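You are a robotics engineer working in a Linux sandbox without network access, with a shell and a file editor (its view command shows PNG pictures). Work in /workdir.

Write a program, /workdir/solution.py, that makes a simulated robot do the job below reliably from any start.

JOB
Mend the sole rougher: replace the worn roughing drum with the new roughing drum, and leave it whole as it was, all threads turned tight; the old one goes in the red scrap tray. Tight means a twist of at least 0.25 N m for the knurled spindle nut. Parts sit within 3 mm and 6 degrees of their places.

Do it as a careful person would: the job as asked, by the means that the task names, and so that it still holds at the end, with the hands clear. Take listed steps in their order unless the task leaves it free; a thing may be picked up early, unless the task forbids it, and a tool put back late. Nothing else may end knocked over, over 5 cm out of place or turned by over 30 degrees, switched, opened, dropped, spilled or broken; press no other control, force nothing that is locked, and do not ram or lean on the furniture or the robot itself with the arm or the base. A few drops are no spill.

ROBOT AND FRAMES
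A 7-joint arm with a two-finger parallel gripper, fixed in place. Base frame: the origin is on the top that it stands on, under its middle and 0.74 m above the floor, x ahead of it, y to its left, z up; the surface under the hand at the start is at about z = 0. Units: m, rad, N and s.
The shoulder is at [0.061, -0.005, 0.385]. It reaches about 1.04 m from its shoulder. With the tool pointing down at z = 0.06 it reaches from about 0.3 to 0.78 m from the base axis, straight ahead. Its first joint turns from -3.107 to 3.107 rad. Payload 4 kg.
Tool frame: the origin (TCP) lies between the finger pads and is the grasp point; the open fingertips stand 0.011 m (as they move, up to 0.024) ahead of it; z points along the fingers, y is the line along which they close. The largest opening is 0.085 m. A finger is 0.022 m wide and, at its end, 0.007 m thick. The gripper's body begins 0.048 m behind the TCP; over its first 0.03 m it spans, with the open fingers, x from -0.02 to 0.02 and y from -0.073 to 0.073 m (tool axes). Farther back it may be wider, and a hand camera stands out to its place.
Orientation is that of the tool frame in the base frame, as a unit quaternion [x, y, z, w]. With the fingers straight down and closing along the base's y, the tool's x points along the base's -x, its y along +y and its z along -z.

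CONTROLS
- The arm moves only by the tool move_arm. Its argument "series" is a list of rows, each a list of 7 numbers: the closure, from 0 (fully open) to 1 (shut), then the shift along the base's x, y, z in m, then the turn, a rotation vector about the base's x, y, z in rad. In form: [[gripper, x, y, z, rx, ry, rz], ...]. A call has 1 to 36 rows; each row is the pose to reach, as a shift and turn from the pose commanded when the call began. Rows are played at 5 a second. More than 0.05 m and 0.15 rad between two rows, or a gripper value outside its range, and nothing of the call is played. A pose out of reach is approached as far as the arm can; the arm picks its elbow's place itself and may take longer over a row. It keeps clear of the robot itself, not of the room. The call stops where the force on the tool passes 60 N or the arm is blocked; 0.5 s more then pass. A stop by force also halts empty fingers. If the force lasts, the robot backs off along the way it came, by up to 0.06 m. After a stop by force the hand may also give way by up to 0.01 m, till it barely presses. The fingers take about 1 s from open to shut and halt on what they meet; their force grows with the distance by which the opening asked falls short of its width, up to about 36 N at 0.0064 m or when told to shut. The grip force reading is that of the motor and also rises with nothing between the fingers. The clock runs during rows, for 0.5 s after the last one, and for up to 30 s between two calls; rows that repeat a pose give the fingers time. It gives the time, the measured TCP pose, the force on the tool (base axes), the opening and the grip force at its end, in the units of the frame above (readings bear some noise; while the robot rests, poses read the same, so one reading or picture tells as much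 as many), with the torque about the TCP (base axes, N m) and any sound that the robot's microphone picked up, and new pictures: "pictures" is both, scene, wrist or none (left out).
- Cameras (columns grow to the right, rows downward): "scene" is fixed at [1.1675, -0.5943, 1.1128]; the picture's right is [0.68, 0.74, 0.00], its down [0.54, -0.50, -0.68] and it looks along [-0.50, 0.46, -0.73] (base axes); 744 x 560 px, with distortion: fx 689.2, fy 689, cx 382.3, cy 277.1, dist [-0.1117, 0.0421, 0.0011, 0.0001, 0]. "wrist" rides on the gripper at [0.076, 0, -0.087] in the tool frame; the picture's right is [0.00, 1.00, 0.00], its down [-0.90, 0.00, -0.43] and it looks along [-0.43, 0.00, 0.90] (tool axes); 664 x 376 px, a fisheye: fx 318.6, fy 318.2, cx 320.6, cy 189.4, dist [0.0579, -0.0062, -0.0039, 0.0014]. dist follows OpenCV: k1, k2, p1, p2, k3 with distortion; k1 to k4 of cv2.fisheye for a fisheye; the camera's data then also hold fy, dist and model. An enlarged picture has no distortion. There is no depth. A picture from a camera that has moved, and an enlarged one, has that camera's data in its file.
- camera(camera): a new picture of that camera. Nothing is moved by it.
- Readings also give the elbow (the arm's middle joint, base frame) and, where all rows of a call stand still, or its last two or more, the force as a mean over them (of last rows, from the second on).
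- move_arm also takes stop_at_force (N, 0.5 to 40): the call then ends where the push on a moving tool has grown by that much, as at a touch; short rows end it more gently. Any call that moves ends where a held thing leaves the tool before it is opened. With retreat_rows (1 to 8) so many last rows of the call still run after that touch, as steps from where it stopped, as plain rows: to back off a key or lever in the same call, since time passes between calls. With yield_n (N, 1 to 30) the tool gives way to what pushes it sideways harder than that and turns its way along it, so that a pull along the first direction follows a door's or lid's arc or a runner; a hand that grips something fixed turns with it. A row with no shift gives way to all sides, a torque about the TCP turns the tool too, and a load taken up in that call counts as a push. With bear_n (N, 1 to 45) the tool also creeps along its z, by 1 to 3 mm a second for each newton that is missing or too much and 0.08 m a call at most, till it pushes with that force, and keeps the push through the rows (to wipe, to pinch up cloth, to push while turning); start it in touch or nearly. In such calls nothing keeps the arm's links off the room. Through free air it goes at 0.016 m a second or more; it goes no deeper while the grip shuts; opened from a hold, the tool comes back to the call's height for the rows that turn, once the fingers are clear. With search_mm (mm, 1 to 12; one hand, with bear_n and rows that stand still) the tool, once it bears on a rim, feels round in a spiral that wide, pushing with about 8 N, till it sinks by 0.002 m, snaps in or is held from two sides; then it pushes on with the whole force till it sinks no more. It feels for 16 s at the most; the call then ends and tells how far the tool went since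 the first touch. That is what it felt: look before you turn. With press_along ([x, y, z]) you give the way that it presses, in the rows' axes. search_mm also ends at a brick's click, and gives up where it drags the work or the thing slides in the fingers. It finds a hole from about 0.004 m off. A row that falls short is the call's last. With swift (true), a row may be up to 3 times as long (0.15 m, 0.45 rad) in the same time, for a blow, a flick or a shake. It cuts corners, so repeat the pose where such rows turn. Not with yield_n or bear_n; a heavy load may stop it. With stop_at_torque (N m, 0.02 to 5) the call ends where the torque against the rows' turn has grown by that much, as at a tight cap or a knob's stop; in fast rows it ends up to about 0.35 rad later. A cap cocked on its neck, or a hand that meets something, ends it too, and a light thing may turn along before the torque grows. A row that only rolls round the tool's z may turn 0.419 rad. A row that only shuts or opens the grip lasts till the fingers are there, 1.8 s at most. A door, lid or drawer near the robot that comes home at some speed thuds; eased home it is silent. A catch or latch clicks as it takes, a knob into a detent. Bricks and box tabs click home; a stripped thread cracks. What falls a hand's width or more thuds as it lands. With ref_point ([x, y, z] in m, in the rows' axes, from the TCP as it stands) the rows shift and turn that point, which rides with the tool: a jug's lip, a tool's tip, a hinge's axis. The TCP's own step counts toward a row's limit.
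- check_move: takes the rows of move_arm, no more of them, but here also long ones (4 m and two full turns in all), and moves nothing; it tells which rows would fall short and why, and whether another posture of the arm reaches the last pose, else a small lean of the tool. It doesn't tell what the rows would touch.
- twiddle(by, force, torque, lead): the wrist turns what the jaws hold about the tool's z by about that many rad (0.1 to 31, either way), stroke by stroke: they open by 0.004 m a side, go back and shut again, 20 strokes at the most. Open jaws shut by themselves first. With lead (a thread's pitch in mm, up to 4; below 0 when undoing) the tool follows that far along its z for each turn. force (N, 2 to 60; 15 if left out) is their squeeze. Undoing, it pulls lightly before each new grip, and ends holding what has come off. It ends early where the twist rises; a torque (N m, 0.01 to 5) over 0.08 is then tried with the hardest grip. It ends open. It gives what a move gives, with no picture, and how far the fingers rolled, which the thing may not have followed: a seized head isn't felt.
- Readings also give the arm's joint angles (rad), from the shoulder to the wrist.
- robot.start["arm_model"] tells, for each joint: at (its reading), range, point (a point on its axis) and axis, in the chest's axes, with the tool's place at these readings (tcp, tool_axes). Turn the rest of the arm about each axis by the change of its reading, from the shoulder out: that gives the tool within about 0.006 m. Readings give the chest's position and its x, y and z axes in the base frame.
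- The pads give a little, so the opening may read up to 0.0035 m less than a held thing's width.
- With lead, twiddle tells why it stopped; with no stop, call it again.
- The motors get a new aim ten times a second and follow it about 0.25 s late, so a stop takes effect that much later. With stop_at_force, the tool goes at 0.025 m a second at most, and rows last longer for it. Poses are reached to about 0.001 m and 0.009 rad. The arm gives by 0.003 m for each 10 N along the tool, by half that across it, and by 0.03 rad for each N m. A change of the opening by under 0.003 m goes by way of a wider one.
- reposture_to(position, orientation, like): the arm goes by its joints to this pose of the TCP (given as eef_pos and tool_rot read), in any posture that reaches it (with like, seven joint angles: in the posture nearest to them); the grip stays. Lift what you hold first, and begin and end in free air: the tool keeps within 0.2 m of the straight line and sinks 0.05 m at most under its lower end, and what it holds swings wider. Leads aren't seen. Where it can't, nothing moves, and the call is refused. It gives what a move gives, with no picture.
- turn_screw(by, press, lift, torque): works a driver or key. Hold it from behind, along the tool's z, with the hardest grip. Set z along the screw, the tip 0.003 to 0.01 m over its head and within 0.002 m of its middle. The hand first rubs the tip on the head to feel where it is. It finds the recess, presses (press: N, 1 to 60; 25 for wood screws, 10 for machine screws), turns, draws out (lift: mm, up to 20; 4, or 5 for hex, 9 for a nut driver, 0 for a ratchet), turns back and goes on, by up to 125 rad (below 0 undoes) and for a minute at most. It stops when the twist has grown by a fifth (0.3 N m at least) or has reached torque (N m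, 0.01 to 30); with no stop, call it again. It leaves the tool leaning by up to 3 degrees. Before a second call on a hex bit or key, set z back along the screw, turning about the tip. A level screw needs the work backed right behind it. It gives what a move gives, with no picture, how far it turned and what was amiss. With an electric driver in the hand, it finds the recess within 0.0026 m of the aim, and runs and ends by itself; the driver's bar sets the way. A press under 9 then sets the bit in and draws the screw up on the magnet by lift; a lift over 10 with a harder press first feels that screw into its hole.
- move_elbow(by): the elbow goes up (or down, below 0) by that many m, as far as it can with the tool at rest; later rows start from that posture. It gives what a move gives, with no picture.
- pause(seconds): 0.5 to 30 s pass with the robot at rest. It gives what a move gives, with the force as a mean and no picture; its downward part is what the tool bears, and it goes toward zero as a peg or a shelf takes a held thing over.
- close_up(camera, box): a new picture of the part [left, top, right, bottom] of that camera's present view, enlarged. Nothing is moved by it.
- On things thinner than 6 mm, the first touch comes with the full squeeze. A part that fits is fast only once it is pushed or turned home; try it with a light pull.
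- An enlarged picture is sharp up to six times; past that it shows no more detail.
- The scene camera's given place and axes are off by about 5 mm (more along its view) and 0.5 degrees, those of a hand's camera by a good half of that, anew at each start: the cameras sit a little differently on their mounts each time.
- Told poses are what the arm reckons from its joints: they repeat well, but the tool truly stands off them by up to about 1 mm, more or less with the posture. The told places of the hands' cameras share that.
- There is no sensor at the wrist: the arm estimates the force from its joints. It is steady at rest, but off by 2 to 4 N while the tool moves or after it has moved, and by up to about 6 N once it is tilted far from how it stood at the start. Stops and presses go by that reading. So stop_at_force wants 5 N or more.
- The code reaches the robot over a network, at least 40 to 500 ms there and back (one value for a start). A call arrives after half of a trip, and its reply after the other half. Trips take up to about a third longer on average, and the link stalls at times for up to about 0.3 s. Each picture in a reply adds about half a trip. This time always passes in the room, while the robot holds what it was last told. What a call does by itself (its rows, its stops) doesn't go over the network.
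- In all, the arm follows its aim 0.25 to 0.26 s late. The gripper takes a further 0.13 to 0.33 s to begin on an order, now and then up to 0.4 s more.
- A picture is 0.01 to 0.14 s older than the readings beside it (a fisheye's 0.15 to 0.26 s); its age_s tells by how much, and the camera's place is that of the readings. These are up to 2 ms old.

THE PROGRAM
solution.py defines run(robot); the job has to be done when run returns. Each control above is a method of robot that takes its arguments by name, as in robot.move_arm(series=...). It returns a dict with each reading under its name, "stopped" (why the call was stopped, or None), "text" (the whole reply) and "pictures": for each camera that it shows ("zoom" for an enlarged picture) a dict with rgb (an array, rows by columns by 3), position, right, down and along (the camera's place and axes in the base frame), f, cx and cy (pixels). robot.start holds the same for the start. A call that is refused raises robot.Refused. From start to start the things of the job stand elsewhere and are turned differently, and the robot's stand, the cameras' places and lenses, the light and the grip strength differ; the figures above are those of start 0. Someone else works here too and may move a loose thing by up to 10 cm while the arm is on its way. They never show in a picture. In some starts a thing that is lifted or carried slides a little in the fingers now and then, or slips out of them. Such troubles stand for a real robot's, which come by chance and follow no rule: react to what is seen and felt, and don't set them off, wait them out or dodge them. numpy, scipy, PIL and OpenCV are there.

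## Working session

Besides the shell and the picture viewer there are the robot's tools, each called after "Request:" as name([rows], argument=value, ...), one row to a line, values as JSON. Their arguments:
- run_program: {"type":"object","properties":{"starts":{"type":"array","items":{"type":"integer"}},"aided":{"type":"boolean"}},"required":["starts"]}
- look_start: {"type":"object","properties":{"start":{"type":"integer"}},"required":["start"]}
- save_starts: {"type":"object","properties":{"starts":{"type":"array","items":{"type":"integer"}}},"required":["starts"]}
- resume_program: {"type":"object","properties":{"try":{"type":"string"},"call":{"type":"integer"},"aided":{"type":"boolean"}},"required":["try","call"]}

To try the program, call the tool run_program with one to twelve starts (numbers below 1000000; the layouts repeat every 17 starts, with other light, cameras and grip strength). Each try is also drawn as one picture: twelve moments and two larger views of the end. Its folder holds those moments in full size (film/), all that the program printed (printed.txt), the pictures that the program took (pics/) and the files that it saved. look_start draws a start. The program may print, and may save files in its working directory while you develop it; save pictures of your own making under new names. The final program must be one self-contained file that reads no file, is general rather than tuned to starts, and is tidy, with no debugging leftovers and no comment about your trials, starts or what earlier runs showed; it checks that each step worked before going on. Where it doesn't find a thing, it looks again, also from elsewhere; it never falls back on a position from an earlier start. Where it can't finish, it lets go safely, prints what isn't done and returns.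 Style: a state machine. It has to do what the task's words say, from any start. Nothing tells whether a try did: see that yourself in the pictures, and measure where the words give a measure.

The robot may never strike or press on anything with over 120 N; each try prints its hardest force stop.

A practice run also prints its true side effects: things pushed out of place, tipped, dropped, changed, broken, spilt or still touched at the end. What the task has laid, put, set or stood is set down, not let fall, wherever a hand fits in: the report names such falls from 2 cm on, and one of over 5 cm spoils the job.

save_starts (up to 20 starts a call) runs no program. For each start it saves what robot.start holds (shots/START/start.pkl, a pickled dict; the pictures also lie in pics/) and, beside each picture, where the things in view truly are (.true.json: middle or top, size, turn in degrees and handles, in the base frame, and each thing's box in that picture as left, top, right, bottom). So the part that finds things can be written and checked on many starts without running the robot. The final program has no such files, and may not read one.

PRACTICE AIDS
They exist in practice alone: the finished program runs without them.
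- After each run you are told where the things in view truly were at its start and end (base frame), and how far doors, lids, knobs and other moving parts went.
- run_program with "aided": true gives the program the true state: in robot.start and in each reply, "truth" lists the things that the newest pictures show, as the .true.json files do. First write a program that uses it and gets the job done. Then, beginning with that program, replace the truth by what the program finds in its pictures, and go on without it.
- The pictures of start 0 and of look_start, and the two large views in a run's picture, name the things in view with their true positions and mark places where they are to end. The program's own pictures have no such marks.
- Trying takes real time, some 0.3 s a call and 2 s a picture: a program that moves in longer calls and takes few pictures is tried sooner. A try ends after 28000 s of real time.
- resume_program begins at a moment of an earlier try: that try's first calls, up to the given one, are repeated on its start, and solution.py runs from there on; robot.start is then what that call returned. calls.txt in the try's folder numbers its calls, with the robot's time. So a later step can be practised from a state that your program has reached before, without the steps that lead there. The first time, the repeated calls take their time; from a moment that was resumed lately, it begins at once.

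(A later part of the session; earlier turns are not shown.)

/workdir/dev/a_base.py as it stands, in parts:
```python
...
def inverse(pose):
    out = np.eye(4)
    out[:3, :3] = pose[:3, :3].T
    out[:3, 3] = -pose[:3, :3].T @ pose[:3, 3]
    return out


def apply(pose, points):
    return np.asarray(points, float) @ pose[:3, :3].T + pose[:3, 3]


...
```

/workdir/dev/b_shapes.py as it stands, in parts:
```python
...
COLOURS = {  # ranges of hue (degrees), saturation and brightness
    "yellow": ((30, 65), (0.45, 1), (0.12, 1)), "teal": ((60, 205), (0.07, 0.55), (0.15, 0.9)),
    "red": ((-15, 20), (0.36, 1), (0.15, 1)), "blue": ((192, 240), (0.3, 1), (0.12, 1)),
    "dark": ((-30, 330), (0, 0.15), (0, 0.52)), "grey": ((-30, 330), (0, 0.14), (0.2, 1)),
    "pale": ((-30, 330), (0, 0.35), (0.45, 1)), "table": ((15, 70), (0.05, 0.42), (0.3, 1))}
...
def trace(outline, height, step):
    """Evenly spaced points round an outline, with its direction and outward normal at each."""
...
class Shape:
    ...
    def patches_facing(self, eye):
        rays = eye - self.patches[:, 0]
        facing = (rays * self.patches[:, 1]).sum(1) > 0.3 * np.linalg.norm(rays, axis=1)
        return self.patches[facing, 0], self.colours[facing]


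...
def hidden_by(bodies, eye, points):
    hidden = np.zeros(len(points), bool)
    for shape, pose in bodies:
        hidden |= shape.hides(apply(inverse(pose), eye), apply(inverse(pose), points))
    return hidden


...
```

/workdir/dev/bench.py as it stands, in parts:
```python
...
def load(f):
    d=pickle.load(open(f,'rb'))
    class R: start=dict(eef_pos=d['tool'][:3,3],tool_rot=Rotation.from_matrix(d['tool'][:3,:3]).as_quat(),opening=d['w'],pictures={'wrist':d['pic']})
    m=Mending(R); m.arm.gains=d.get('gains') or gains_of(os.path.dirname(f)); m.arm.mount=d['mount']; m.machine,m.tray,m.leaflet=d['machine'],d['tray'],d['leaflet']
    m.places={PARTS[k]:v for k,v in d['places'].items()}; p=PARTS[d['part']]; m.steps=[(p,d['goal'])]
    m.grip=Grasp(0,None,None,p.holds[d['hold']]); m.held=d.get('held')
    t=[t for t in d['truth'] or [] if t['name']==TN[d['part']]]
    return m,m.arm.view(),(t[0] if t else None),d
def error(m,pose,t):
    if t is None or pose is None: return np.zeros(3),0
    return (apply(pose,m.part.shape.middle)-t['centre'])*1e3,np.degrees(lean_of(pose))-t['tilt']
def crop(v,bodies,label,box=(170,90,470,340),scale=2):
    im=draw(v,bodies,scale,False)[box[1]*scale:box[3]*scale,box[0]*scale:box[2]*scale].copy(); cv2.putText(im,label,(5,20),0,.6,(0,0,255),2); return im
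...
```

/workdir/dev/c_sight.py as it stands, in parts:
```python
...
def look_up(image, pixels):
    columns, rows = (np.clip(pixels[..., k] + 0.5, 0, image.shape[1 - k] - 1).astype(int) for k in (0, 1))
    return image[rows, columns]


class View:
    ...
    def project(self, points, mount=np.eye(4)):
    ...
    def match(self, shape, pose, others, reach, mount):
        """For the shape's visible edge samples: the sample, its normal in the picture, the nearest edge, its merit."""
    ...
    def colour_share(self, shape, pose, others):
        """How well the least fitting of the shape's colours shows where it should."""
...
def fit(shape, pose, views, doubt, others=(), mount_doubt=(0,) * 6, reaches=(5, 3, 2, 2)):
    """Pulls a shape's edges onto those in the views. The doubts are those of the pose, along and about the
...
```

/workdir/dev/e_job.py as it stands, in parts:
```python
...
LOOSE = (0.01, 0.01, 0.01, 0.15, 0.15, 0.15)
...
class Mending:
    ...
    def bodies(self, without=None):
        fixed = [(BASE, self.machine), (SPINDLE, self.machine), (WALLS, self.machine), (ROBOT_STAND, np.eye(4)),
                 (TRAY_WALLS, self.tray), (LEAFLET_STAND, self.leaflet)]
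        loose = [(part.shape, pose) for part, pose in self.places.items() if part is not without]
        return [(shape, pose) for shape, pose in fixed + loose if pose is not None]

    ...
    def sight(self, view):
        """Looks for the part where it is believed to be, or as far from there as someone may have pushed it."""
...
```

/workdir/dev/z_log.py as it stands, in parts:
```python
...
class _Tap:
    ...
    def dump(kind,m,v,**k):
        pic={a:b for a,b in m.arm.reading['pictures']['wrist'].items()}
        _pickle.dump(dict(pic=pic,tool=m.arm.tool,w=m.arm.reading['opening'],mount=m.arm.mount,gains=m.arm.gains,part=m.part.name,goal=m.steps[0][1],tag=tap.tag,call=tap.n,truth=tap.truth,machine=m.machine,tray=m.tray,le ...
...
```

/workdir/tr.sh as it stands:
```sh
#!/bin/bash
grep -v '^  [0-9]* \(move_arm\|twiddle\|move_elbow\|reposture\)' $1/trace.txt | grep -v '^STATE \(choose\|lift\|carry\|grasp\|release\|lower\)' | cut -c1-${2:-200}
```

```bash
cd /workdir; head -20 runs/035_start421/trace.txt | cut -c1-260; echo; ./tr.sh runs/035_start411 | sed -n 1,70p
```

```text
STATE survey guard laid aside
  UNWIND
  1 move_arm[1] t=2.8 p=[0.4411, 0.1485, 0.3804] F=[-0.1, 0.2, -2.7] w=0.0853 g=0.0 q=[-0.27, 0.4, -0.9, 1.61, 0.32, 1.29, 2.45] 
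  2 reposture_to[0] t=10.5 p=[0.4515, 0.1523, 0.3802] F=[-0.1, -0.1, -0.6] w=0.0853 g=0.1 q=[0.36, 0.3, -0.0, 1.59, -0.0, 1.26, 0.01] 
SETBACK State.SURVEY Hindered('there is no clear way')
STATE survey guard laid aside
  3 move_arm[11] t=13.3 p=[0.4514, 0.1528, 0.3798] F=[-0.7, 0.4, -0.5] w=0.0853 g=0.1 q=[0.52, 0.29, 0.2, 1.6, -0.06, 1.26, -1.14] 
  4 move_arm[2 wrist] t=14.3 p=[0.4513, 0.1525, 0.38] F=[-1.2, 0.1, -1.2] w=0.0853 g=0.0 q=[0.52, 0.29, 0.2, 1.6, -0.06, 1.26, -1.14] 
  5 move_arm[11] t=17.1 p=[0.4512, 0.1524, 0.3801] F=[1.1, 0.5, -1.6] w=0.0853 g=0.0 q=[0.34, 0.29, -0.03, 1.6, 0.01, 1.25, 0.05] 
  6 move_arm[10] t=19.6 p=[0.4515, 0.1522, 0.38] F=[-0.9, -0.4, -0.1] w=0.0853 g=0.1 q=[0.19, 0.3, -0.24, 1.59, 0.07, 1.25, 1.13] 
  7 move_arm[2 both] t=20.6 p=[0.4513, 0.1523, 0.38] F=[-1.0, 0.2, -1.5] w=0.0853 g=0.1 q=[0.19, 0.3, -0.24, 1.59, 0.07, 1.25, 1.13] 
  UNWIND
  8 reposture_to[0] t=27.0 p=[0.4516, 0.1523, 0.3803] F=[-0.2, -1.7, -1.9] w=0.0853 g=0.0 q=[0.34, 0.29, -0.03, 1.6, 0.01, 1.25, -0.0] 
SETBACK State.SURVEY Hindered('there is no clear way')
STATE survey guard laid aside
  9 move_arm[11] t=29.8 p=[0.4514, 0.1527, 0.3803] F=[0.0, 1.4, 0.1] w=0.0853 g=0.0 q=[0.5, 0.29, 0.17, 1.6, -0.05, 1.25, -1.15] 
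  10 move_arm[2 wrist] t=30.8 p=[0.4514, 0.1526, 0.38] F=[-0.4, 1.2, -0.2] w=0.0853 g=0.2 q=[0.5, 0.29, 0.17, 1.6, -0.05, 1.26, -1.15] 
  11 move_arm[11] t=33.6 p=[0.4516, 0.1522, 0.3799] F=[1.6, 0.9, -0.8] w=0.0853 g=0.1 q=[0.33, 0.3, -0.06, 1.59, 0.02, 1.25, 0.04] 
  12 move_arm[10] t=36.1 p=[0.4515, 0.1522, 0.3799] F=[0.7, -0.2, 0.0] w=0.0853 g=0.0 q=[0.2, 0.3, -0.22, 1.59, 0.07, 1.25, 1.14] 
  13 move_arm[2 both] t=37.1 p=[0.4514, 0.1524, 0.38] F=[-0.2, 0.2, 0.2] w=0.0853 g=0.1 q=[0.2, 0.3, -0.22, 1.59, 0.07, 1.26, 1.13] 

STATE survey guard laid aside
  CAL [531.2   5.3  -0. ] 179.85 [-2.4 -2.5 -2. ] [-0.11, 0.11, 0.1] err=[ 1.2  0.4 -1.4] lean=0.0/0 yaw=-0.2
  SURVEY tray [329.6   2.5   0.3] leaflet [ 468.7 -279.     0.4] drum [431.4 142.3  -1.3] gains [113.4 115.7 126.6] [102.1 104.4 110.1]
STATE approach guard laid aside
  grip cost 0.00 [-0.01, 0.64, 0.0, 1.73, 0.0, 0.78, 0.01]
  HELD carry guard 0.81 shift=[ 0.2 -0.6  4.7] err=[ 0.7  0.9 -1.1] lean=0.4/0 yaw=-0.3
  SIGHT release guard 0.83 err=[ 1.1  1.3 -1.7] lean=0.0/0 yaw=-0.4
STATE approach spindle nut laid aside
  grip cost 0.44 [0.01, 0.7, 0.0, 1.75, 0.0, 0.69, -0.01]
STATE unscrew spindle nut laid aside
  HELD carry spindle nut 0.66 shift=[ 0.2 -0.2 11.6] err=[ 0.6  0.6 -1.3] lean=0.8/2 yaw=-0.2
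  SIGHT release spindle nut 0.83 err=[ 1.6  0.4 -0.7] lean=0.0/0 yaw=17.8
STATE approach clamp flange laid aside
  grip cost 0.07 [0.01, 0.73, 0.0, 1.76, 0.0, 0.66, -0.01]
  HELD carry clamp flange 0.85 shift=[ 0.3 -0.7 -0.1] err=[ 1.6  0.5 -0. ] lean=0.4/1
  SIGHT release clamp flange 0.78 err=[ 1.4 -0.1 -0.3] lean=0.0/0
STATE approach brass brush laid aside
  grip cost 0.00 [0.01, 0.75, 0.0, 1.76, 0.0, 0.63, -0.01]
SETBACK State.CARRY Dropped('it has left the fingers')
STATE hunt brass brush laid aside
  FALLEN hunt brass brush 0.67 err=[-114.3 -318.6   10.7] lean=52.7/145
  FALLEN hunt brass brush 0.23 err=[-117.6 -327.9   17.4] lean=88.7/145
  FALLEN hunt brass brush 0.23 err=[  14.7 -280.6   15. ] lean=87.6/145
  FALLEN hunt brass brush 0.23 err=[-132.9 -333.7   12. ] lean=90.4/145
  FALLEN hunt brass brush 0.71 err=[ 1.8 -0.2 -0.3] lean=146.5/145
  FALLEN hunt brass brush 0.63 err=[1.6 0.2 0. ] lean=146.8/145
STATE approach brass brush laid aside
  SIGHT approach brass brush 0.36 err=[ 31.7 -17.4   1.4] lean=151.5/145
SETBACK State.APPROACH Setback('it is not where it was')
STATE hunt brass brush laid aside
  FALLEN hunt brass brush 0.59 err=[-104.1 -311.4   15.8] lean=52.0/145
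  FALLEN hunt brass brush 0.22 err=[-106.2 -333.2   17.8] lean=90.8/145
  FALLEN hunt brass brush 0.62 err=[ 1.6  0.1 -0.4] lean=147.0/145
STATE approach brass brush laid aside
  SIGHT approach brass brush 0.39 err=[ 31.6 -22.6   1.2] lean=150.8/145
SETBACK State.APPROACH Setback('it is not where it was')
STATE hunt brass brush laid aside
  FALLEN hunt brass brush 0.64 err=[  79.1 -262.2   14.2] lean=52.7/145
  FALLEN hunt brass brush 0.31 err=[  82.7 -283.6   19.2] lean=88.7/145
  FALLEN hunt brass brush 0.25 err=[-106.1 -336.6   19.5] lean=87.2/145
  FALLEN hunt brass brush 0.61 err=[ 1.6 -0.1  0.5] lean=146.4/145
STATE approach brass brush laid aside
  SIGHT approach brass brush 0.35 err=[ 0.6 -3.3  1.6] lean=146.2/145
SETBACK State.APPROACH Setback('it is not where it was')
STATE hunt brass brush laid aside
  FALLEN hunt brass brush 0.61 err=[-112.3 -315.9   12.8] lean=52.1/145
  FALLEN hunt brass brush 0.23 err=[-117.4 -338.4   16.6] lean=90.9/145
  FALLEN hunt brass brush 0.63 err=[ 1.7  0.1 -0.1] lean=146.9/145
STATE approach brass brush laid aside
  SIGHT approach brass brush 0.40 err=[ 29.4 -22.6   2.1] lean=151.7/145
SETBACK State.APPROACH Setback('it is not where it was')
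STATE hunt brass brush laid aside
  FALLEN hunt brass brush 0.66 err=[  72.6 -265.7   11.6] lean=52.4/145
  FALLEN hunt brass brush 0.24 err=[  88.1 -268.5   16.9] lean=88.9/145
  FALLEN hunt brass brush 0.22 err=[-120.1 -339.6   16.4] lean=90.7/145
  FALLEN hunt brass brush 0.25 err=[-117.5 -328.7   20.4] lean=89.5/145
  FALLEN hunt brass brush 0.72 err=[ 1.7 -0.2  0.4] lean=146.2/145
  FALLEN hunt brass brush 0.63 err=[ 1.7  0.1 -0.3] lean=146.7/145
STATE approach brass brush laid aside
  SIGHT approach brass brush 0.36 err=[ 29.6 -24.6   1.5] lean=151.6/145
SETBACK State.APPROACH Setback('it is not where it was')
STATE hunt brass brush laid aside
  FALLEN hunt brass brush 0.64 err=[  74.8 -265.3   11.5] lean=52.5/145
  FALLEN hunt brass brush 0.23 err=[  87.6 -268.6   16.7] lean=89.0/145
  FALLEN hunt brass brush 0.22 err=[-118.7 -340.2   18.5] lean=91.6/145
  FALLEN hunt brass brush 0.63 err=[ 1.6  0.1 -0.2] lean=147.0/145
STATE approach brass brush laid aside
  SIGHT approach brass brush 0.34 err=[-42.2 -40.3  -0.3] lean=146.5/145
SETBACK State.APPROACH Setback('it is not where it was')
STATE hunt brass brush laid aside
```

View /workdir/runs/035_start421/film.png

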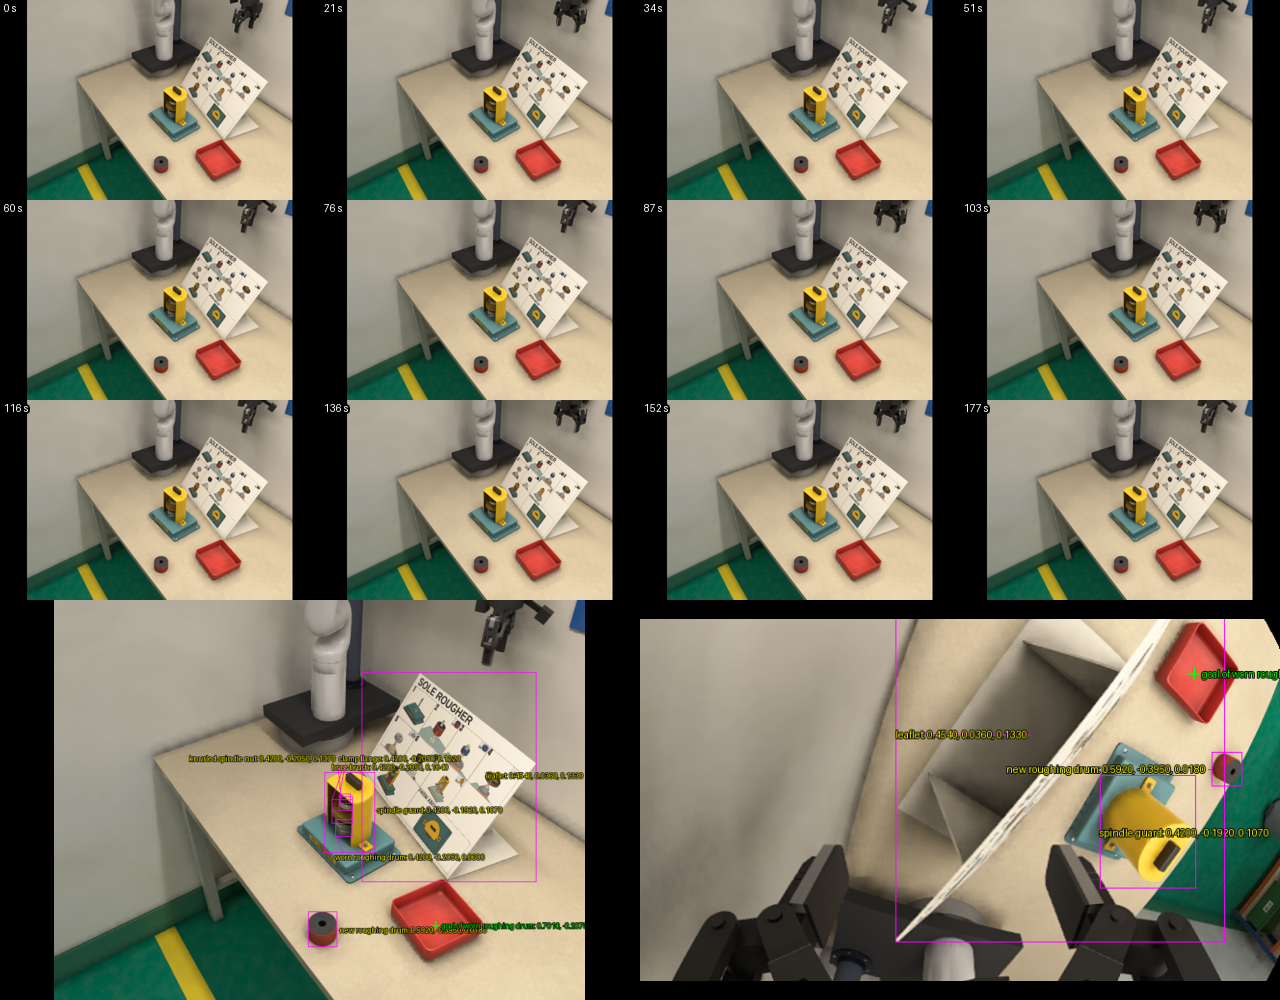

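```bash
cd /workdir; R=runs/035_start411; ls $R/*.pkl | tr '\n' ' ' | sed 's/runs.035_start411.//g'; cat dev/bench.py; cat dev/sb.py
```

```text
fallen_076.pkl fallen_084.pkl fallen_091.pkl fallen_098.pkl fallen_103.pkl fallen_110.pkl fallen_124.pkl fallen_132.pkl fallen_141.pkl fallen_155.pkl fallen_162.pkl fallen_169.pkl fallen_177.pkl fallen_191.pkl fallen_198.pkl fallen_206.pkl fallen_220.pkl fallen_227.pkl fallen_234.pkl fallen_241.pkl fallen_246.pkl fallen_253.pkl fallen_267.pkl fallen_273.pkl fallen_282.pkl fallen_291.pkl fallen_305.pkl fallen_312.pkl fallen_319.pkl fallen_326.pkl fallen_331.pkl fallen_338.pkl fallen_352.pkl fallen_358.pkl fallen_365.pkl fallen_373.pkl fallen_378.pkl fallen_384.pkl fallen_411.pkl fallen_417.pkl fallen_424.pkl fallen_432.pkl fallen_446.pkl fallen_453.pkl fallen_460.pkl fallen_468.pkl fallen_473.pkl fallen_480.pkl fallen_487.pkl fallen_494.pkl fallen_500.pkl fallen_506.pkl fallen_513.pkl held_026.pkl held_045.pkl held_058.pkl sight_031.pkl sight_050.pkl sight_063.pkl sight_115.pkl sight_146.pkl sight_182.pkl sight_211.pkl sight_258.pkl sight_296.pkl sight_343.pkl sight_389.pkl sight_396.pkl sight_402.pkl sight_437.pkl sight_518.pkl sight_526.pkl sight_532.pkl exec(open('/workdir/dev/data.py').read())
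PARTS={p.name:p for p in [guard,nut,flange,brush,spacer,worn_drum,new_drum]}
TN={'guard':'spindle guard','spindle nut':'knurled spindle nut','clamp flange':'clamp flange','brass brush':'brass brush','spacer':'spindle spacer','worn drum':'worn roughing drum','new drum':'new roughing drum'}
def load(f):
    d=pickle.load(open(f,'rb'))
    class R: start=dict(eef_pos=d['tool'][:3,3],tool_rot=Rotation.from_matrix(d['tool'][:3,:3]).as_quat(),opening=d['w'],pictures={'wrist':d['pic']})
    m=Mending(R); m.arm.gains=d.get('gains') or gains_of(os.path.dirname(f)); m.arm.mount=d['mount']; m.machine,m.tray,m.leaflet=d['machine'],d['tray'],d['leaflet']
    m.places={PARTS[k]:v for k,v in d['places'].items()}; p=PARTS[d['part']]; m.steps=[(p,d['goal'])]
    m.grip=Grasp(0,None,None,p.holds[d['hold']]); m.held=d.get('held')
    t=[t for t in d['truth'] or [] if t['name']==TN[d['part']]]
    return m,m.arm.view(),(t[0] if t else None),d
def error(m,pose,t):
    if t is None or pose is None: return np.zeros(3),0
    return (apply(pose,m.part.shape.middle)-t['centre'])*1e3,np.degrees(lean_of(pose))-t['tilt']
def crop(v,bodies,label,box=(170,90,470,340),scale=2):
    im=draw(v,bodies,scale,False)[box[1]*scale:box[3]*scale,box[0]*scale:box[2]*scale].copy(); cv2.putText(im,label,(5,20),0,.6,(0,0,255),2); return im
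def fallen(f):
    m,_,t,d=load(f); vs=[]
    for lens,pose,op in d['views']:
        v=View(lens,m.arm.gains['wrist']); v.pose=pose; v.open=op; v.colours=v.colours*op; vs.append(v)
    return m,vs,t,d
exec(open('/workdir/dev/bench.py').read())
import sys
R=collections.defaultdict(list)
for f in sorted(sum((glob.glob(f'/workdir/runs/{a}/sight_*.pkl') for a in sys.argv[1:]),[]))[::2]:
    m,v,t,d=load(f); s=m.sight(v); e,l=error(m,s.pose,t); R[m.part.name,d['tag'].split()[0]].append((s.rating,np.linalg.norm(e),f[14:]))
for k,v in sorted(R.items()):
    v.sort(); print(k,len(v),'median %.2f'%v[len(v)//2][0],'lowest',[('%.2f'%a,'%.1f'%b,c) for a,b,c in v[:2]],'worst err %.1f'%max(b for a,b,c in v))
```

```bash
cd /workdir; ./tr.sh runs/035_start428 | awk '/SETBACK State.CARRY/{f=1} f' | head -100
```

```text
SETBACK State.CARRY Dropped('it has left the fingers')
STATE hunt spindle nut fitted to the machine
  FALLEN hunt spindle nut 0.57 err=[ 0.6  0.2 -0.6] lean=92.2/90 yaw=7.7
  FALLEN hunt spindle nut 0.60 err=[ 0.5  0.3 -1.6] lean=90.8/90 yaw=-13.6
  FALLEN hunt spindle nut 0.23 err=[-52.8 -53.8   1.5] lean=113.3/90 yaw=3.2
  FALLEN hunt spindle nut 0.19 err=[-197.   -85.8   30.9] lean=89.4/90 yaw=-15.7
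  FALLEN hunt spindle nut 0.45 err=[-241.2   10.7   19.4] lean=120.3/90 yaw=2.5
  FALLEN hunt spindle nut 0.26 err=[-247.9   26.8   -1.8] lean=93.0/90 yaw=-12.7
  FALLEN hunt spindle nut 0.15 err=[-249.1  -24.7   32.2] lean=89.1/90 yaw=-13.6
  FALLEN hunt spindle nut 0.21 err=[-45.8  43.    1.8] lean=116.6/90 yaw=3.1
  FALLEN hunt spindle nut 0.80 err=[-641.7  197.5    1. ] lean=84.8/90 yaw=16.7
  FALLEN hunt spindle nut 0.05 err=[-644.   201.5    4.8] lean=71.7/90 yaw=15.8
  FALLEN hunt spindle nut 0.05 err=[-622.6  198.3    0.6] lean=77.7/90 yaw=-5.2
  FALLEN hunt spindle nut 0.61 err=[-1.2  0.7 -1.2] lean=97.4/90 yaw=13.8
  FALLEN hunt spindle nut 0.26 err=[-102.3  -89.8   -0.1] lean=87.8/90 yaw=-8.9
  FALLEN hunt spindle nut 0.25 err=[-316.  -226.7  -20.4] lean=88.8/90 yaw=-4.5
  FALLEN hunt spindle nut 0.59 err=[ 1.5 -1.2 -0.3] lean=88.7/90 yaw=-7.0
  FALLEN hunt spindle nut 0.44 err=[-178.2   66.9   -0.4] lean=111.2/90 yaw=-15.3
  FALLEN hunt spindle nut 0.18 err=[ -1.8 -22.1   5.2] lean=107.0/90 yaw=17.0
  FALLEN hunt spindle nut 0.44 err=[-3.5 -1.1 -1.2] lean=90.7/90 yaw=-8.9
  FALLEN hunt spindle nut 0.45 err=[-1.5 -0.6 -7.8] lean=91.9/90 yaw=-2.0
  FALLEN hunt spindle nut 0.16 err=[-56.2 -50.7  30.9] lean=91.7/90 yaw=8.5
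  FALLEN hunt spindle nut 0.49 err=[-3.3 -1.  -1. ] lean=89.1/90 yaw=15.7
  FALLEN hunt spindle nut 0.32 err=[-8.1 -1.7  0.2] lean=107.3/90 yaw=-3.8
  FALLEN hunt spindle nut 0.56 err=[-276.5  -10.8   -3.7] lean=47.8/90 yaw=3.7
  FALLEN hunt spindle nut 0.18 err=[-240.6  -31.6   -1.6] lean=86.8/90 yaw=-7.4
  FALLEN hunt spindle nut 0.16 err=[-169.6   64.1   -2.6] lean=67.5/90 yaw=12.6
  UNWIND
STATE approach spindle nut fitted to the machine
  SIGHT approach spindle nut 0.42 err=[ 3.1  1.8 -3.6] lean=90.6/90 yaw=-11.6
  SIGHT approach spindle nut 0.40 err=[ 2.6  0.7 -2.5] lean=89.8/90 yaw=10.8
SETBACK State.APPROACH Setback('it is not where it was')
STATE hunt spindle nut fitted to the machine
  FALLEN hunt spindle nut 0.60 err=[ 0.6  0.3 -0.9] lean=89.3/90 yaw=10.3
  FALLEN hunt spindle nut 0.61 err=[ 0.4  0.4 -1.6] lean=90.4/90 yaw=-5.8
STATE approach spindle nut fitted to the machine
  SIGHT approach spindle nut 0.37 err=[ 2.7  1.4 -4. ] lean=90.4/90 yaw=14.7
SETBACK State.APPROACH Setback('it is not where it was')
STATE hunt spindle nut fitted to the machine
  FALLEN hunt spindle nut 0.46 err=[-242.3  -37.2   -0.4] lean=122.0/90 yaw=3.0
  FALLEN hunt spindle nut 0.17 err=[-245.7  -66.4    1.1] lean=82.0/90 yaw=14.3
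  FALLEN hunt spindle nut 0.61 err=[ 0.6  0.4 -1.4] lean=91.1/90 yaw=-12.7
STATE approach spindle nut fitted to the machine
  SIGHT approach spindle nut 0.37 err=[ 2.4  1.2 -3.6] lean=90.6/90 yaw=8.9
SETBACK State.APPROACH Setback('it is not where it was')
STATE hunt spindle nut fitted to the machine
  FALLEN hunt spindle nut 0.52 err=[-4.4 -1.5 -1.9] lean=94.6/90 yaw=-4.9
  FALLEN hunt spindle nut 0.62 err=[ 0.8  0.  -0.7] lean=90.9/90 yaw=14.0
STATE approach spindle nut fitted to the machine
  SIGHT approach spindle nut 0.65 err=[ 1.1  1.  -3. ] lean=90.7/90 yaw=10.0
  SIGHT approach spindle nut 0.75 err=[ 0.5  1.  -4.3] lean=90.5/90 yaw=8.9
  grip cost 5.67 [-0.16, 1.07, 0.0, 1.68, -1.52, 0.35, 1.82]
  HELD carry spindle nut 0.53 shift=[0.5 0.5 0.2] err=[ 2.9 -2.7 -1.9] lean=13.1/13 yaw=-13.6
  SIGHT release spindle nut 0.38 err=[ 27.6 -35.5  -0.5] lean=0.0/0 yaw=-8.6
SETBACK State.RELEASE Setback('it is not seen where it was put')
STATE hunt spindle nut fitted to the machine
  FALLEN hunt spindle nut 0.88 err=[ 0.3  0.1 -1.9] lean=1.5/0 yaw=-17.5
  FALLEN hunt spindle nut 0.82 err=[ 0.2  0.1 -0.7] lean=1.0/0 yaw=-17.7
STATE approach spindle nut fitted to the machine
  SIGHT approach spindle nut 0.87 err=[-0.1 -0.1 -1. ] lean=0.0/0 yaw=17.8
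  SIGHT approach spindle nut 0.81 err=[-0.2 -0.3 -1.1] lean=0.0/0 yaw=17.2
  grip cost 0.48 [0.32, 0.96, 0.0, 1.77, 0.0, 0.41, 0.35]
  HELD carry spindle nut 0.73 shift=[-0.1  0.2  0.5] err=[-0.  -0.4 -0.7] lean=0.1/0 yaw=-17.8
STATE screw spindle nut fitted to the machine
  SIGHT release spindle nut 0.74 err=[ 0.8 -0.2 -1.6] lean=0.3/0 yaw=-17.3
STATE approach guard fitted to the machine
  SIGHT approach guard 0.85 err=[ 0.8  0.2 -1.9] lean=0.0/0 yaw=0.3
  SIGHT approach guard 0.79 err=[ 0.7  0.1 -1.5] lean=0.0/0 yaw=0.5
  grip cost 0.04 [0.25, 0.97, 0.0, 1.12, 0.0, 1.05, -0.24]
  HELD carry guard 0.81 shift=[0.9 0.3 0.8] err=[-0.  -0.  -1.9] lean=0.5/0 yaw=0.5
  SIGHT release guard 0.84 err=[ 0.1 -0.2 -1.6] lean=0.1/0 yaw=0.3
STATE finish  
END True
```

```bash
cd /workdir; ls runs/035_start428/sight_3*.pkl runs/035_start428/sight_4*.pkl; cat dev/data.py | head -60; cat > /tmp/v1.py <<'E'
exec(open('/workdir/dev/bench.py').read())
import sys
ims=[]
for f in sys.argv[1:]:
    m,v,t,d=load(f); p=m.part; pose=m.places[p]
    s=fit(p.shape,pose,[v],np.divide(LOOSE,4),m.bodies(p)); s2=m.sight(v)
    c=v.project(apply(pose,p.shape.middle)).astype(int); box=(max(c[0]-60,0),max(c[1]-50,0)); box=box+(box[0]+120,box[1]+100)
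    col=v.colour_share(p.shape,s.pose,m.bodies(p))
    print(f,'direct %.2f'%s.rating,'col %.2f'%col,error(m,s.pose,t),'sight %.2f'%s2.rating,error(m,s2.pose,t))
    ims.append(np.vstack([crop(v,[],f[-12:],box,4),crop(v,[(p.shape,s.pose)],'%.2f'%s.rating,box,4)]))
cv2.imwrite('/tmp/a.png',np.hstack(ims))
E
OMP_NUM_THREADS=1 python3 /tmp/v1.py runs/035_start411/sight_{115,182,389,396}.pkl
```

```text
runs/035_start428/sight_361.pkl
runs/035_start428/sight_363.pkl
runs/035_start428/sight_381.pkl
runs/035_start428/sight_408.pkl
runs/035_start428/sight_426.pkl
runs/035_start428/sight_428.pkl
runs/035_start428/sight_441.pkl
runs/035_start428/sight_460.pkl
runs/035_start428/sight_462.pkl
runs/035_start428/sight_478.pkl
runs/035_start428/sight_482.pkl
runs/035_start428/sight_484.pkl
runs/035_start428/sight_497.pkl
import json,glob,os,pickle,time
src=''.join(open(f'/workdir/dev/{n}.py').read() for n in ('a_base','b_shapes','c_sight','d_arm','e_job'))
exec(compile(src,'core','exec'))
np.set_printoptions(precision=2,suppress=True,linewidth=200)
NAMES={'guard':'spindle guard','nut':'knurled spindle nut','flange':'clamp flange','brush':'brass brush','spacer':'spindle spacer','worn':'worn roughing drum','new':'new roughing drum'}
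SH={'guard':GUARD,'nut':NUT,'flange':FLANGE,'brush':BRUSH,'spacer':SPACER,'worn':WORN_DRUM,'new':NEW_DRUM}
ONE=np.ones(3)
def loadpic(path):
    d=json.load(open(path.replace('.png','.json'))); d['rgb']=cv2.imread(path)[:,:,::-1].copy()
    if 'model' not in d or d['model'] is None: d['model']='radial'; d['dist']=[0]*5; d['fy']=d['f']
    return d
def entries(run):
    L=json.load(open(run+'/log.json')); files=sorted(glob.glob(run+'/pics/*.png')); out=[]; i=0
    for l in L:
        for c in l['cams']:
            f=files[i]; i+=1
            out.append(dict(l,cam=f.split('_')[-1][:-4],file=f))
    return out
def view(e):
    p=loadpic(e['file'])
    return View(p,ONE) if e['cam']=='scene' else View(p,ONE,np.array(e['tool']),e['w'])
def truth(e,k):
    for t in e['truth'] or []:
        if t['name']==NAMES[k]:
            p=upright(*t['centre'][:2],t['centre'][2]-t['size'][2]/2,np.radians(t['yaw']))
            return p@frame((0,-0.013,0)) if k=='guard' else p
def machine(es):
    g=truth(es[0],'guard'); w=truth(es[0],'worn'); return upright(*w[:2,3],0,yaw_of(g))
def draw(v,bodies,scale=2,mask=True):
    im=cv2.resize(np.ascontiguousarray(v.lens['rgb'][:,:,::-1]),None,fx=scale,fy=scale,interpolation=cv2.INTER_CUBIC)
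    if mask:
        for c in cv2.findContours((v.open<.5).astype(np.uint8),cv2.RETR_LIST,cv2.CHAIN_APPROX_NONE)[0]: cv2.polylines(im,[c*scale],True,(255,255,0),1)
    for s,p in bodies:
        P=apply(p,s.edges_facing(apply(inverse(p),v.pose[:3,3]))[:,0]); P=P[~hidden_by(bodies,v.pose[:3,3],P)]
        for u in v.project(P):
            if np.abs(u).max()<5000: cv2.circle(im,tuple(np.round(((u+.5)*scale-.5)*8).astype(int)),8,(255,0,255),-1,cv2.LINE_AA,3)
    return im
def sheet(ims,cols,path):
    h=max(i.shape[0] for i in ims); w=max(i.shape[1] for i in ims); o=np.zeros((h*((len(ims)-1)//cols+1),w*cols,3),np.uint8)
    for k,i in enumerate(ims): o[k//cols*h:k//cols*h+i.shape[0],k%cols*w:k%cols*w+i.shape[1]]=i
    cv2.imwrite(path,o)
RUNS=[r for r in sorted(glob.glob('/workdir/runs/009_*')+glob.glob('/workdir/runs/010_*'))]
def ortho(v,pose,z,hx,hy,res,grid=.01):
    a=np.arange(-hx,hx,res); b=np.arange(hy,-hy,-res); A,B=np.meshgrid(a,b)
    im=cv2.remap(np.ascontiguousarray(v.lens['rgb'][:,:,::-1]),v.project(apply(pose,np.stack([A,B,A*0+z],-1))).astype(np.float32),None,cv2.INTER_CUBIC)
    for x in np.arange(-int(hx/grid),int(hx/grid)+1)*grid:
        for y in np.arange(-int(hy/grid),int(hy/grid)+1)*grid:
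            cv2.circle(im,(int(round((x+hx)/res)),int(round((hy-y)/res))),2 if abs(x/.05-round(x/.05))<1e-6 and abs(y/.05-round(y/.05))<1e-6 else 1,(255,0,255),-1)
    return im
def shot(k):
    st=pickle.load(open(f'/workdir/shots/{k}/start.pkl','rb'))
    tr=[]
    for c in ('scene','wrist'):
        d=json.load(open(f'/workdir/shots/{k}/pics/000_{c}.true.json')); tr+=d if isinstance(d,list) else d['things']
    tool=frame(st['eef_pos'],Rotation.from_quat(st['tool_rot']).as_rotvec())
    return dict(truth=tr),View(st['pictures']['scene'],ONE),View(st['pictures']['wrist'],ONE,tool,st['opening'])
def other(e,name):
    for t in e['truth'] or []:
        if name in t['name']: return upright(*t.get('top',t.get('centre'))[:2],0,np.radians(t['yaw']))
def calibrate(es):
runs/035_start411/sight_115.pkl direct 0.32 col 0.50 (array([ 0.03,  1.04, -0.32]), np.float64(0.2650592159112648)) sight 0.36 (array([ 31.7 , -17.45,   1.44]), np.float64(6.495698317713675))
runs/035_start411/sight_182.pkl direct 0.26 col 0.50 (array([ 1.45, -0.19,  0.18]), np.float64(2.67941022622972)) sight 0.35 (array([ 0.56, -3.34,  1.56]), np.float64(1.2226829135772164))
runs/035_start411/sight_389.pkl direct 0.34 col 0.50 (array([ 1.1 ,  0.31, -0.79]), np.float64(0.3835209052110429)) sight 0.44 (array([ 33.61, -15.37,   1.28]), np.float64(7.869599967120365))
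runs/035_start411/sight_396.pkl direct 0.12 col 0.21 (array([ 33.7 , -14.58,   0.74]), np.float64(8.576728302744243)) sight 0.53 (array([1.39, 1.13, 2.07]), np.float64(2.025228658739195))
```

View /tmp/a.png

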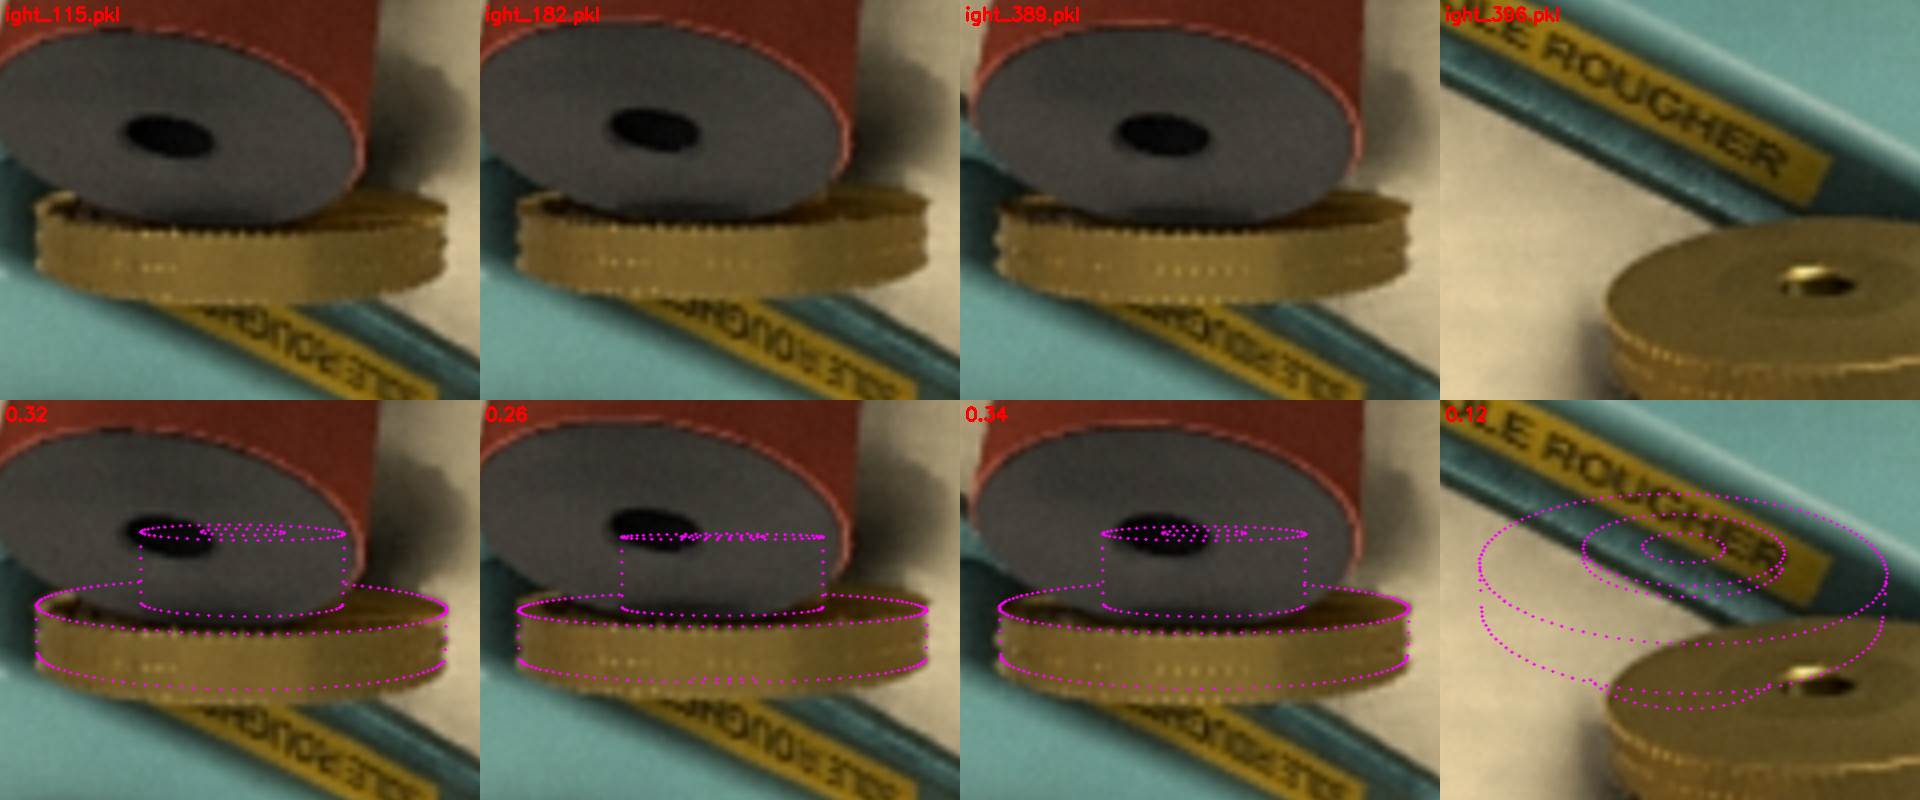

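```bash
cd /workdir; OMP_NUM_THREADS=1 python3 /tmp/v1.py runs/035_start428/sight_{361,363,428,441}.pkl
python3 - <<'E'
import glob,re,collections,numpy as np
R=collections.defaultdict(list)
for f in sorted(glob.glob('/workdir/runs/03*/trace.txt')+glob.glob('/workdir/runs/02[78]*/trace.txt')):
    n=0
    for l in open(f):
        m=re.match(r'  (\d+) ',l)
        if m: n=int(m[1])
        m=re.match(r'  FALLEN hunt (.*?) (\d\.\d\d) err=\[(.*?)\] lean=(.*?)/(\d+)',l)
        if m:
            import pickle
            try: d=pickle.load(open(f.replace('trace.txt',f'fallen_{n:03d}.pkl'),'rb'))
            except Exception: continue
            if len(d['args'])==3:
                e=np.linalg.norm([float(x) for x in m[3].split()])
                R[m[1],'true' if e<3 else 'near' if e<15 else 'false'].append(float(m[2]))
for k,v in sorted(R.items()): print(k,sorted(v))
E
```

```text
runs/035_start428/sight_361.pkl direct 0.42 col 0.25 (array([ 2.66,  1.5 , -3.11]), np.float64(0.7495243260923559)) sight 0.42 (array([ 3.06,  1.79, -3.61]), np.float64(0.5889001970539027))
runs/035_start428/sight_363.pkl direct 0.40 col 0.25 (array([ 2.45,  0.62, -2.44]), np.float64(-0.18429415896920887)) sight 0.40 (array([ 2.56,  0.68, -2.53]), np.float64(-0.23939193305692186))
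runs/035_start428/sight_428.pkl direct 0.75 col 1.00 (array([ 0.48,  1.01, -4.32]), np.float64(0.4784116507407248)) sight 0.75 (array([ 0.48,  1.01, -4.32]), np.float64(0.4784116507407248))
runs/035_start428/sight_441.pkl direct 0.46 col 0.43 (array([ 1.59, -1.14, -1.12]), np.float64(0.44789995159080076)) sight 0.38 (array([ 27.62, -35.47,  -0.48]), np.float64(8.537736462515939e-07))
('brass brush', 'false') [0.21, 0.21, 0.22, 0.22, 0.22, 0.22, 0.23, 0.23, 0.23, 0.23, 0.23, 0.23, 0.23, 0.23, 0.23, 0.23, 0.23, 0.24, 0.24, 0.24, 0.25, 0.25, 0.25, 0.26, 0.3, 0.31]
('brass brush', 'true') [0.59, 0.6, 0.61, 0.61, 0.62, 0.62, 0.63, 0.63, 0.63, 0.63, 0.63, 0.73]
('clamp flange', 'false') [0.27, 0.27, 0.3, 0.33, 0.34, 0.35, 0.35, 0.37, 0.37, 0.39, 0.44, 0.45, 0.45, 0.45, 0.48]
('clamp flange', 'true') [0.44, 0.45, 0.45, 0.45, 0.45, 0.46, 0.47, 0.48, 0.79, 0.8]
('guard', 'true') [0.77]
('spacer', 'true') [0.77, 0.82, 0.85]
('spindle nut', 'false') [0.0, 0.05, 0.05, 0.15, 0.16, 0.16, 0.17, 0.18, 0.18, 0.19, 0.21, 0.23, 0.26, 0.26, 0.35, 0.36, 0.36, 0.36, 0.36, 0.37, 0.37, 0.37, 0.38, 0.38, 0.38, 0.39, 0.39, 0.4, 0.41, 0.41, 0.43, 0.44, 0.44, 0.45, 0.45, 0.46, 0.46, 0.47, 0.51, 0.65, 0.67, 0.74, 0.8]
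('spindle nut', 'near') [0.32, 0.44, 0.49]
('spindle nut', 'true') [0.6, 0.61, 0.61, 0.62, 0.62, 0.79, 0.82]
('worn drum', 'false') [0.16, 0.16, 0.16, 0.18, 0.19, 0.19, 0.2, 0.28, 0.3, 0.44, 0.65, 0.71, 0.74, 0.74, 0.75, 0.75, 0.75]
('worn drum', 'true') [0.61, 0.77]
```

View /tmp/a.png

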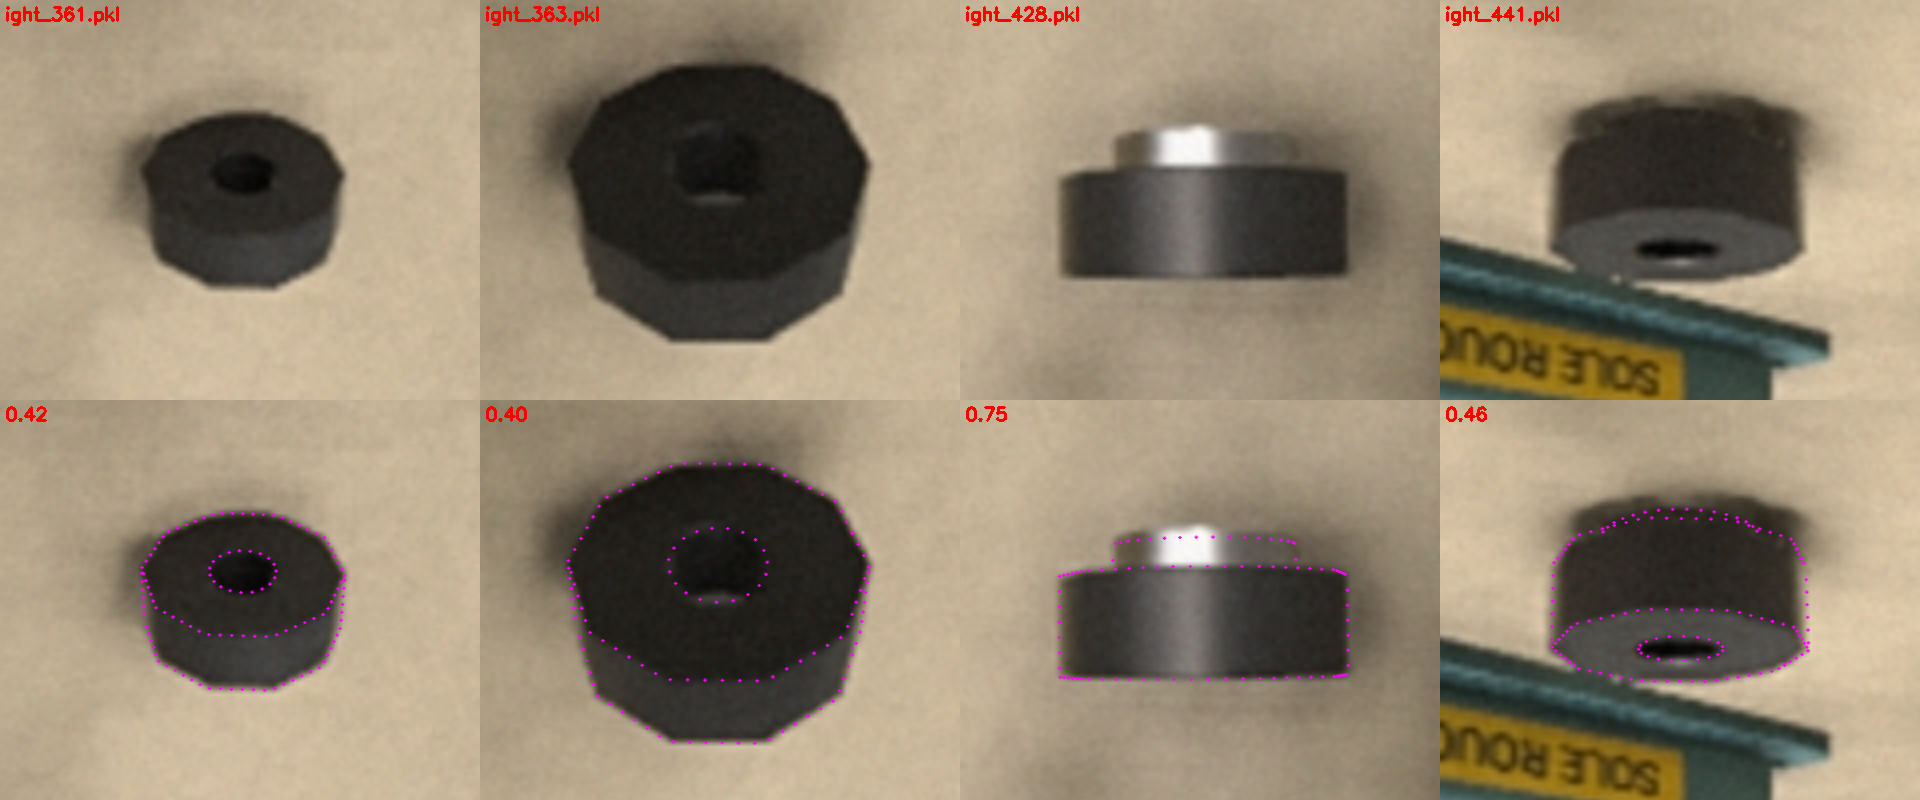

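```bash
cd /workdir; cat > /tmp/c1.py <<'E'
exec(open('/workdir/dev/bench.py').read())
import sys
# colour values of patches at true sightings, per part and colour
R=collections.defaultdict(list)
fs=sorted(glob.glob('/workdir/runs/03[35]*/sight_*.pkl'))[::3]+glob.glob('/workdir/runs/035_start428/sight_3*.pkl')
for f in fs:
    m,v,t,d=load(f); p=m.part; pose=m.places[p]
    s=fit(p.shape,pose,[v],np.divide(LOOSE,4),m.bodies(p))
    if t is None or np.linalg.norm(error(m,s.pose,t)[0])>5: continue
    patches,colours=p.shape.patches_facing(apply(inverse(s.pose),v.pose[:3,3])); w=apply(s.pose,patches)
    seen=(look_up(v.open,v.project(w))>0)&~hidden_by([(p.shape,s.pose),*m.bodies(p)],v.pose[:3,3],w)
    g=m.arm.gains['wrist']; hsv=cv2.cvtColor(np.float32((v.image*g).clip(0,min(1,*g))),cv2.COLOR_RGB2HSV)
    for c,x in zip(colours[seen],look_up(hsv,v.project(w))[seen]): R[p.name,list(COLOURS)[c]].append(x)
pickle.dump({k:np.array(v) for k,v in R.items()},open('/tmp/cols.pkl','wb'))
for k,v in sorted(R.items()):
    v=np.array(v); print(k,len(v))
    for a,b in ((0,.1),(.1,.15),(.15,.2),(.2,.25),(.25,.3),(.3,1.1)):
        x=v[(v[:,2]>=a)&(v[:,2]<b)]
        if len(x)>2: print('    V',a,b,len(x),'S',np.percentile(x[:,1],[2,10,50,90,98]))
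E
OMP_NUM_THREADS=1 python3 /tmp/c1.py
```

```text
('brass brush', 'yellow') 539
    V 0.25 0.3 4 S [0.65 0.65 0.66 0.68 0.69]
    V 0.3 1.1 534 S [0.59 0.61 0.63 0.66 0.69]
('clamp flange', 'grey') 324
    V 0.3 1.1 323 S [0.   0.   0.05 0.08 0.09]
('guard', 'yellow') 336
    V 0.3 1.1 336 S [0.6  0.64 0.77 0.87 0.91]
('new drum', 'dark') 294
    V 0.1 0.15 9 S [0.03 0.05 0.07 0.1  0.11]
    V 0.15 0.2 24 S [0.03 0.04 0.07 0.1  0.11]
    V 0.2 0.25 74 S [0.02 0.03 0.06 0.07 0.09]
    V 0.25 0.3 123 S [0.02 0.03 0.05 0.07 0.08]
    V 0.3 1.1 64 S [0.04 0.04 0.06 0.08 0.11]
('new drum', 'red') 115
    V 0.25 0.3 25 S [0.69 0.71 0.74 0.77 0.79]
    V 0.3 1.1 88 S [0.66 0.67 0.7  0.75 0.76]
('spacer', 'blue') 431
    V 0.1 0.15 3 S [0.37 0.39 0.52 0.55 0.56]
    V 0.15 0.2 7 S [0.27 0.27 0.29 0.45 0.47]
    V 0.2 0.25 35 S [0.19 0.2  0.53 0.56 0.57]
    V 0.25 0.3 72 S [0.23 0.29 0.54 0.56 0.56]
    V 0.3 1.1 312 S [0.49 0.5  0.52 0.54 0.55]
('spindle nut', 'dark') 492
    V 0.1 0.15 59 S [0.02 0.04 0.07 0.21 0.25]
    V 0.15 0.2 172 S [0.01 0.02 0.05 0.2  0.27]
    V 0.2 0.25 116 S [0.01 0.02 0.05 0.19 0.26]
    V 0.25 0.3 27 S [0.01 0.03 0.06 0.19 0.24]
    V 0.3 1.1 118 S [0.04 0.04 0.06 0.08 0.08]
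('worn drum', 'dark') 112
    V 0 0.1 14 S [0.07 0.07 0.12 0.15 0.17]
    V 0.25 0.3 43 S [0.02 0.03 0.05 0.06 0.07]
    V 0.3 1.1 55 S [0.03 0.03 0.04 0.06 0.07]
```

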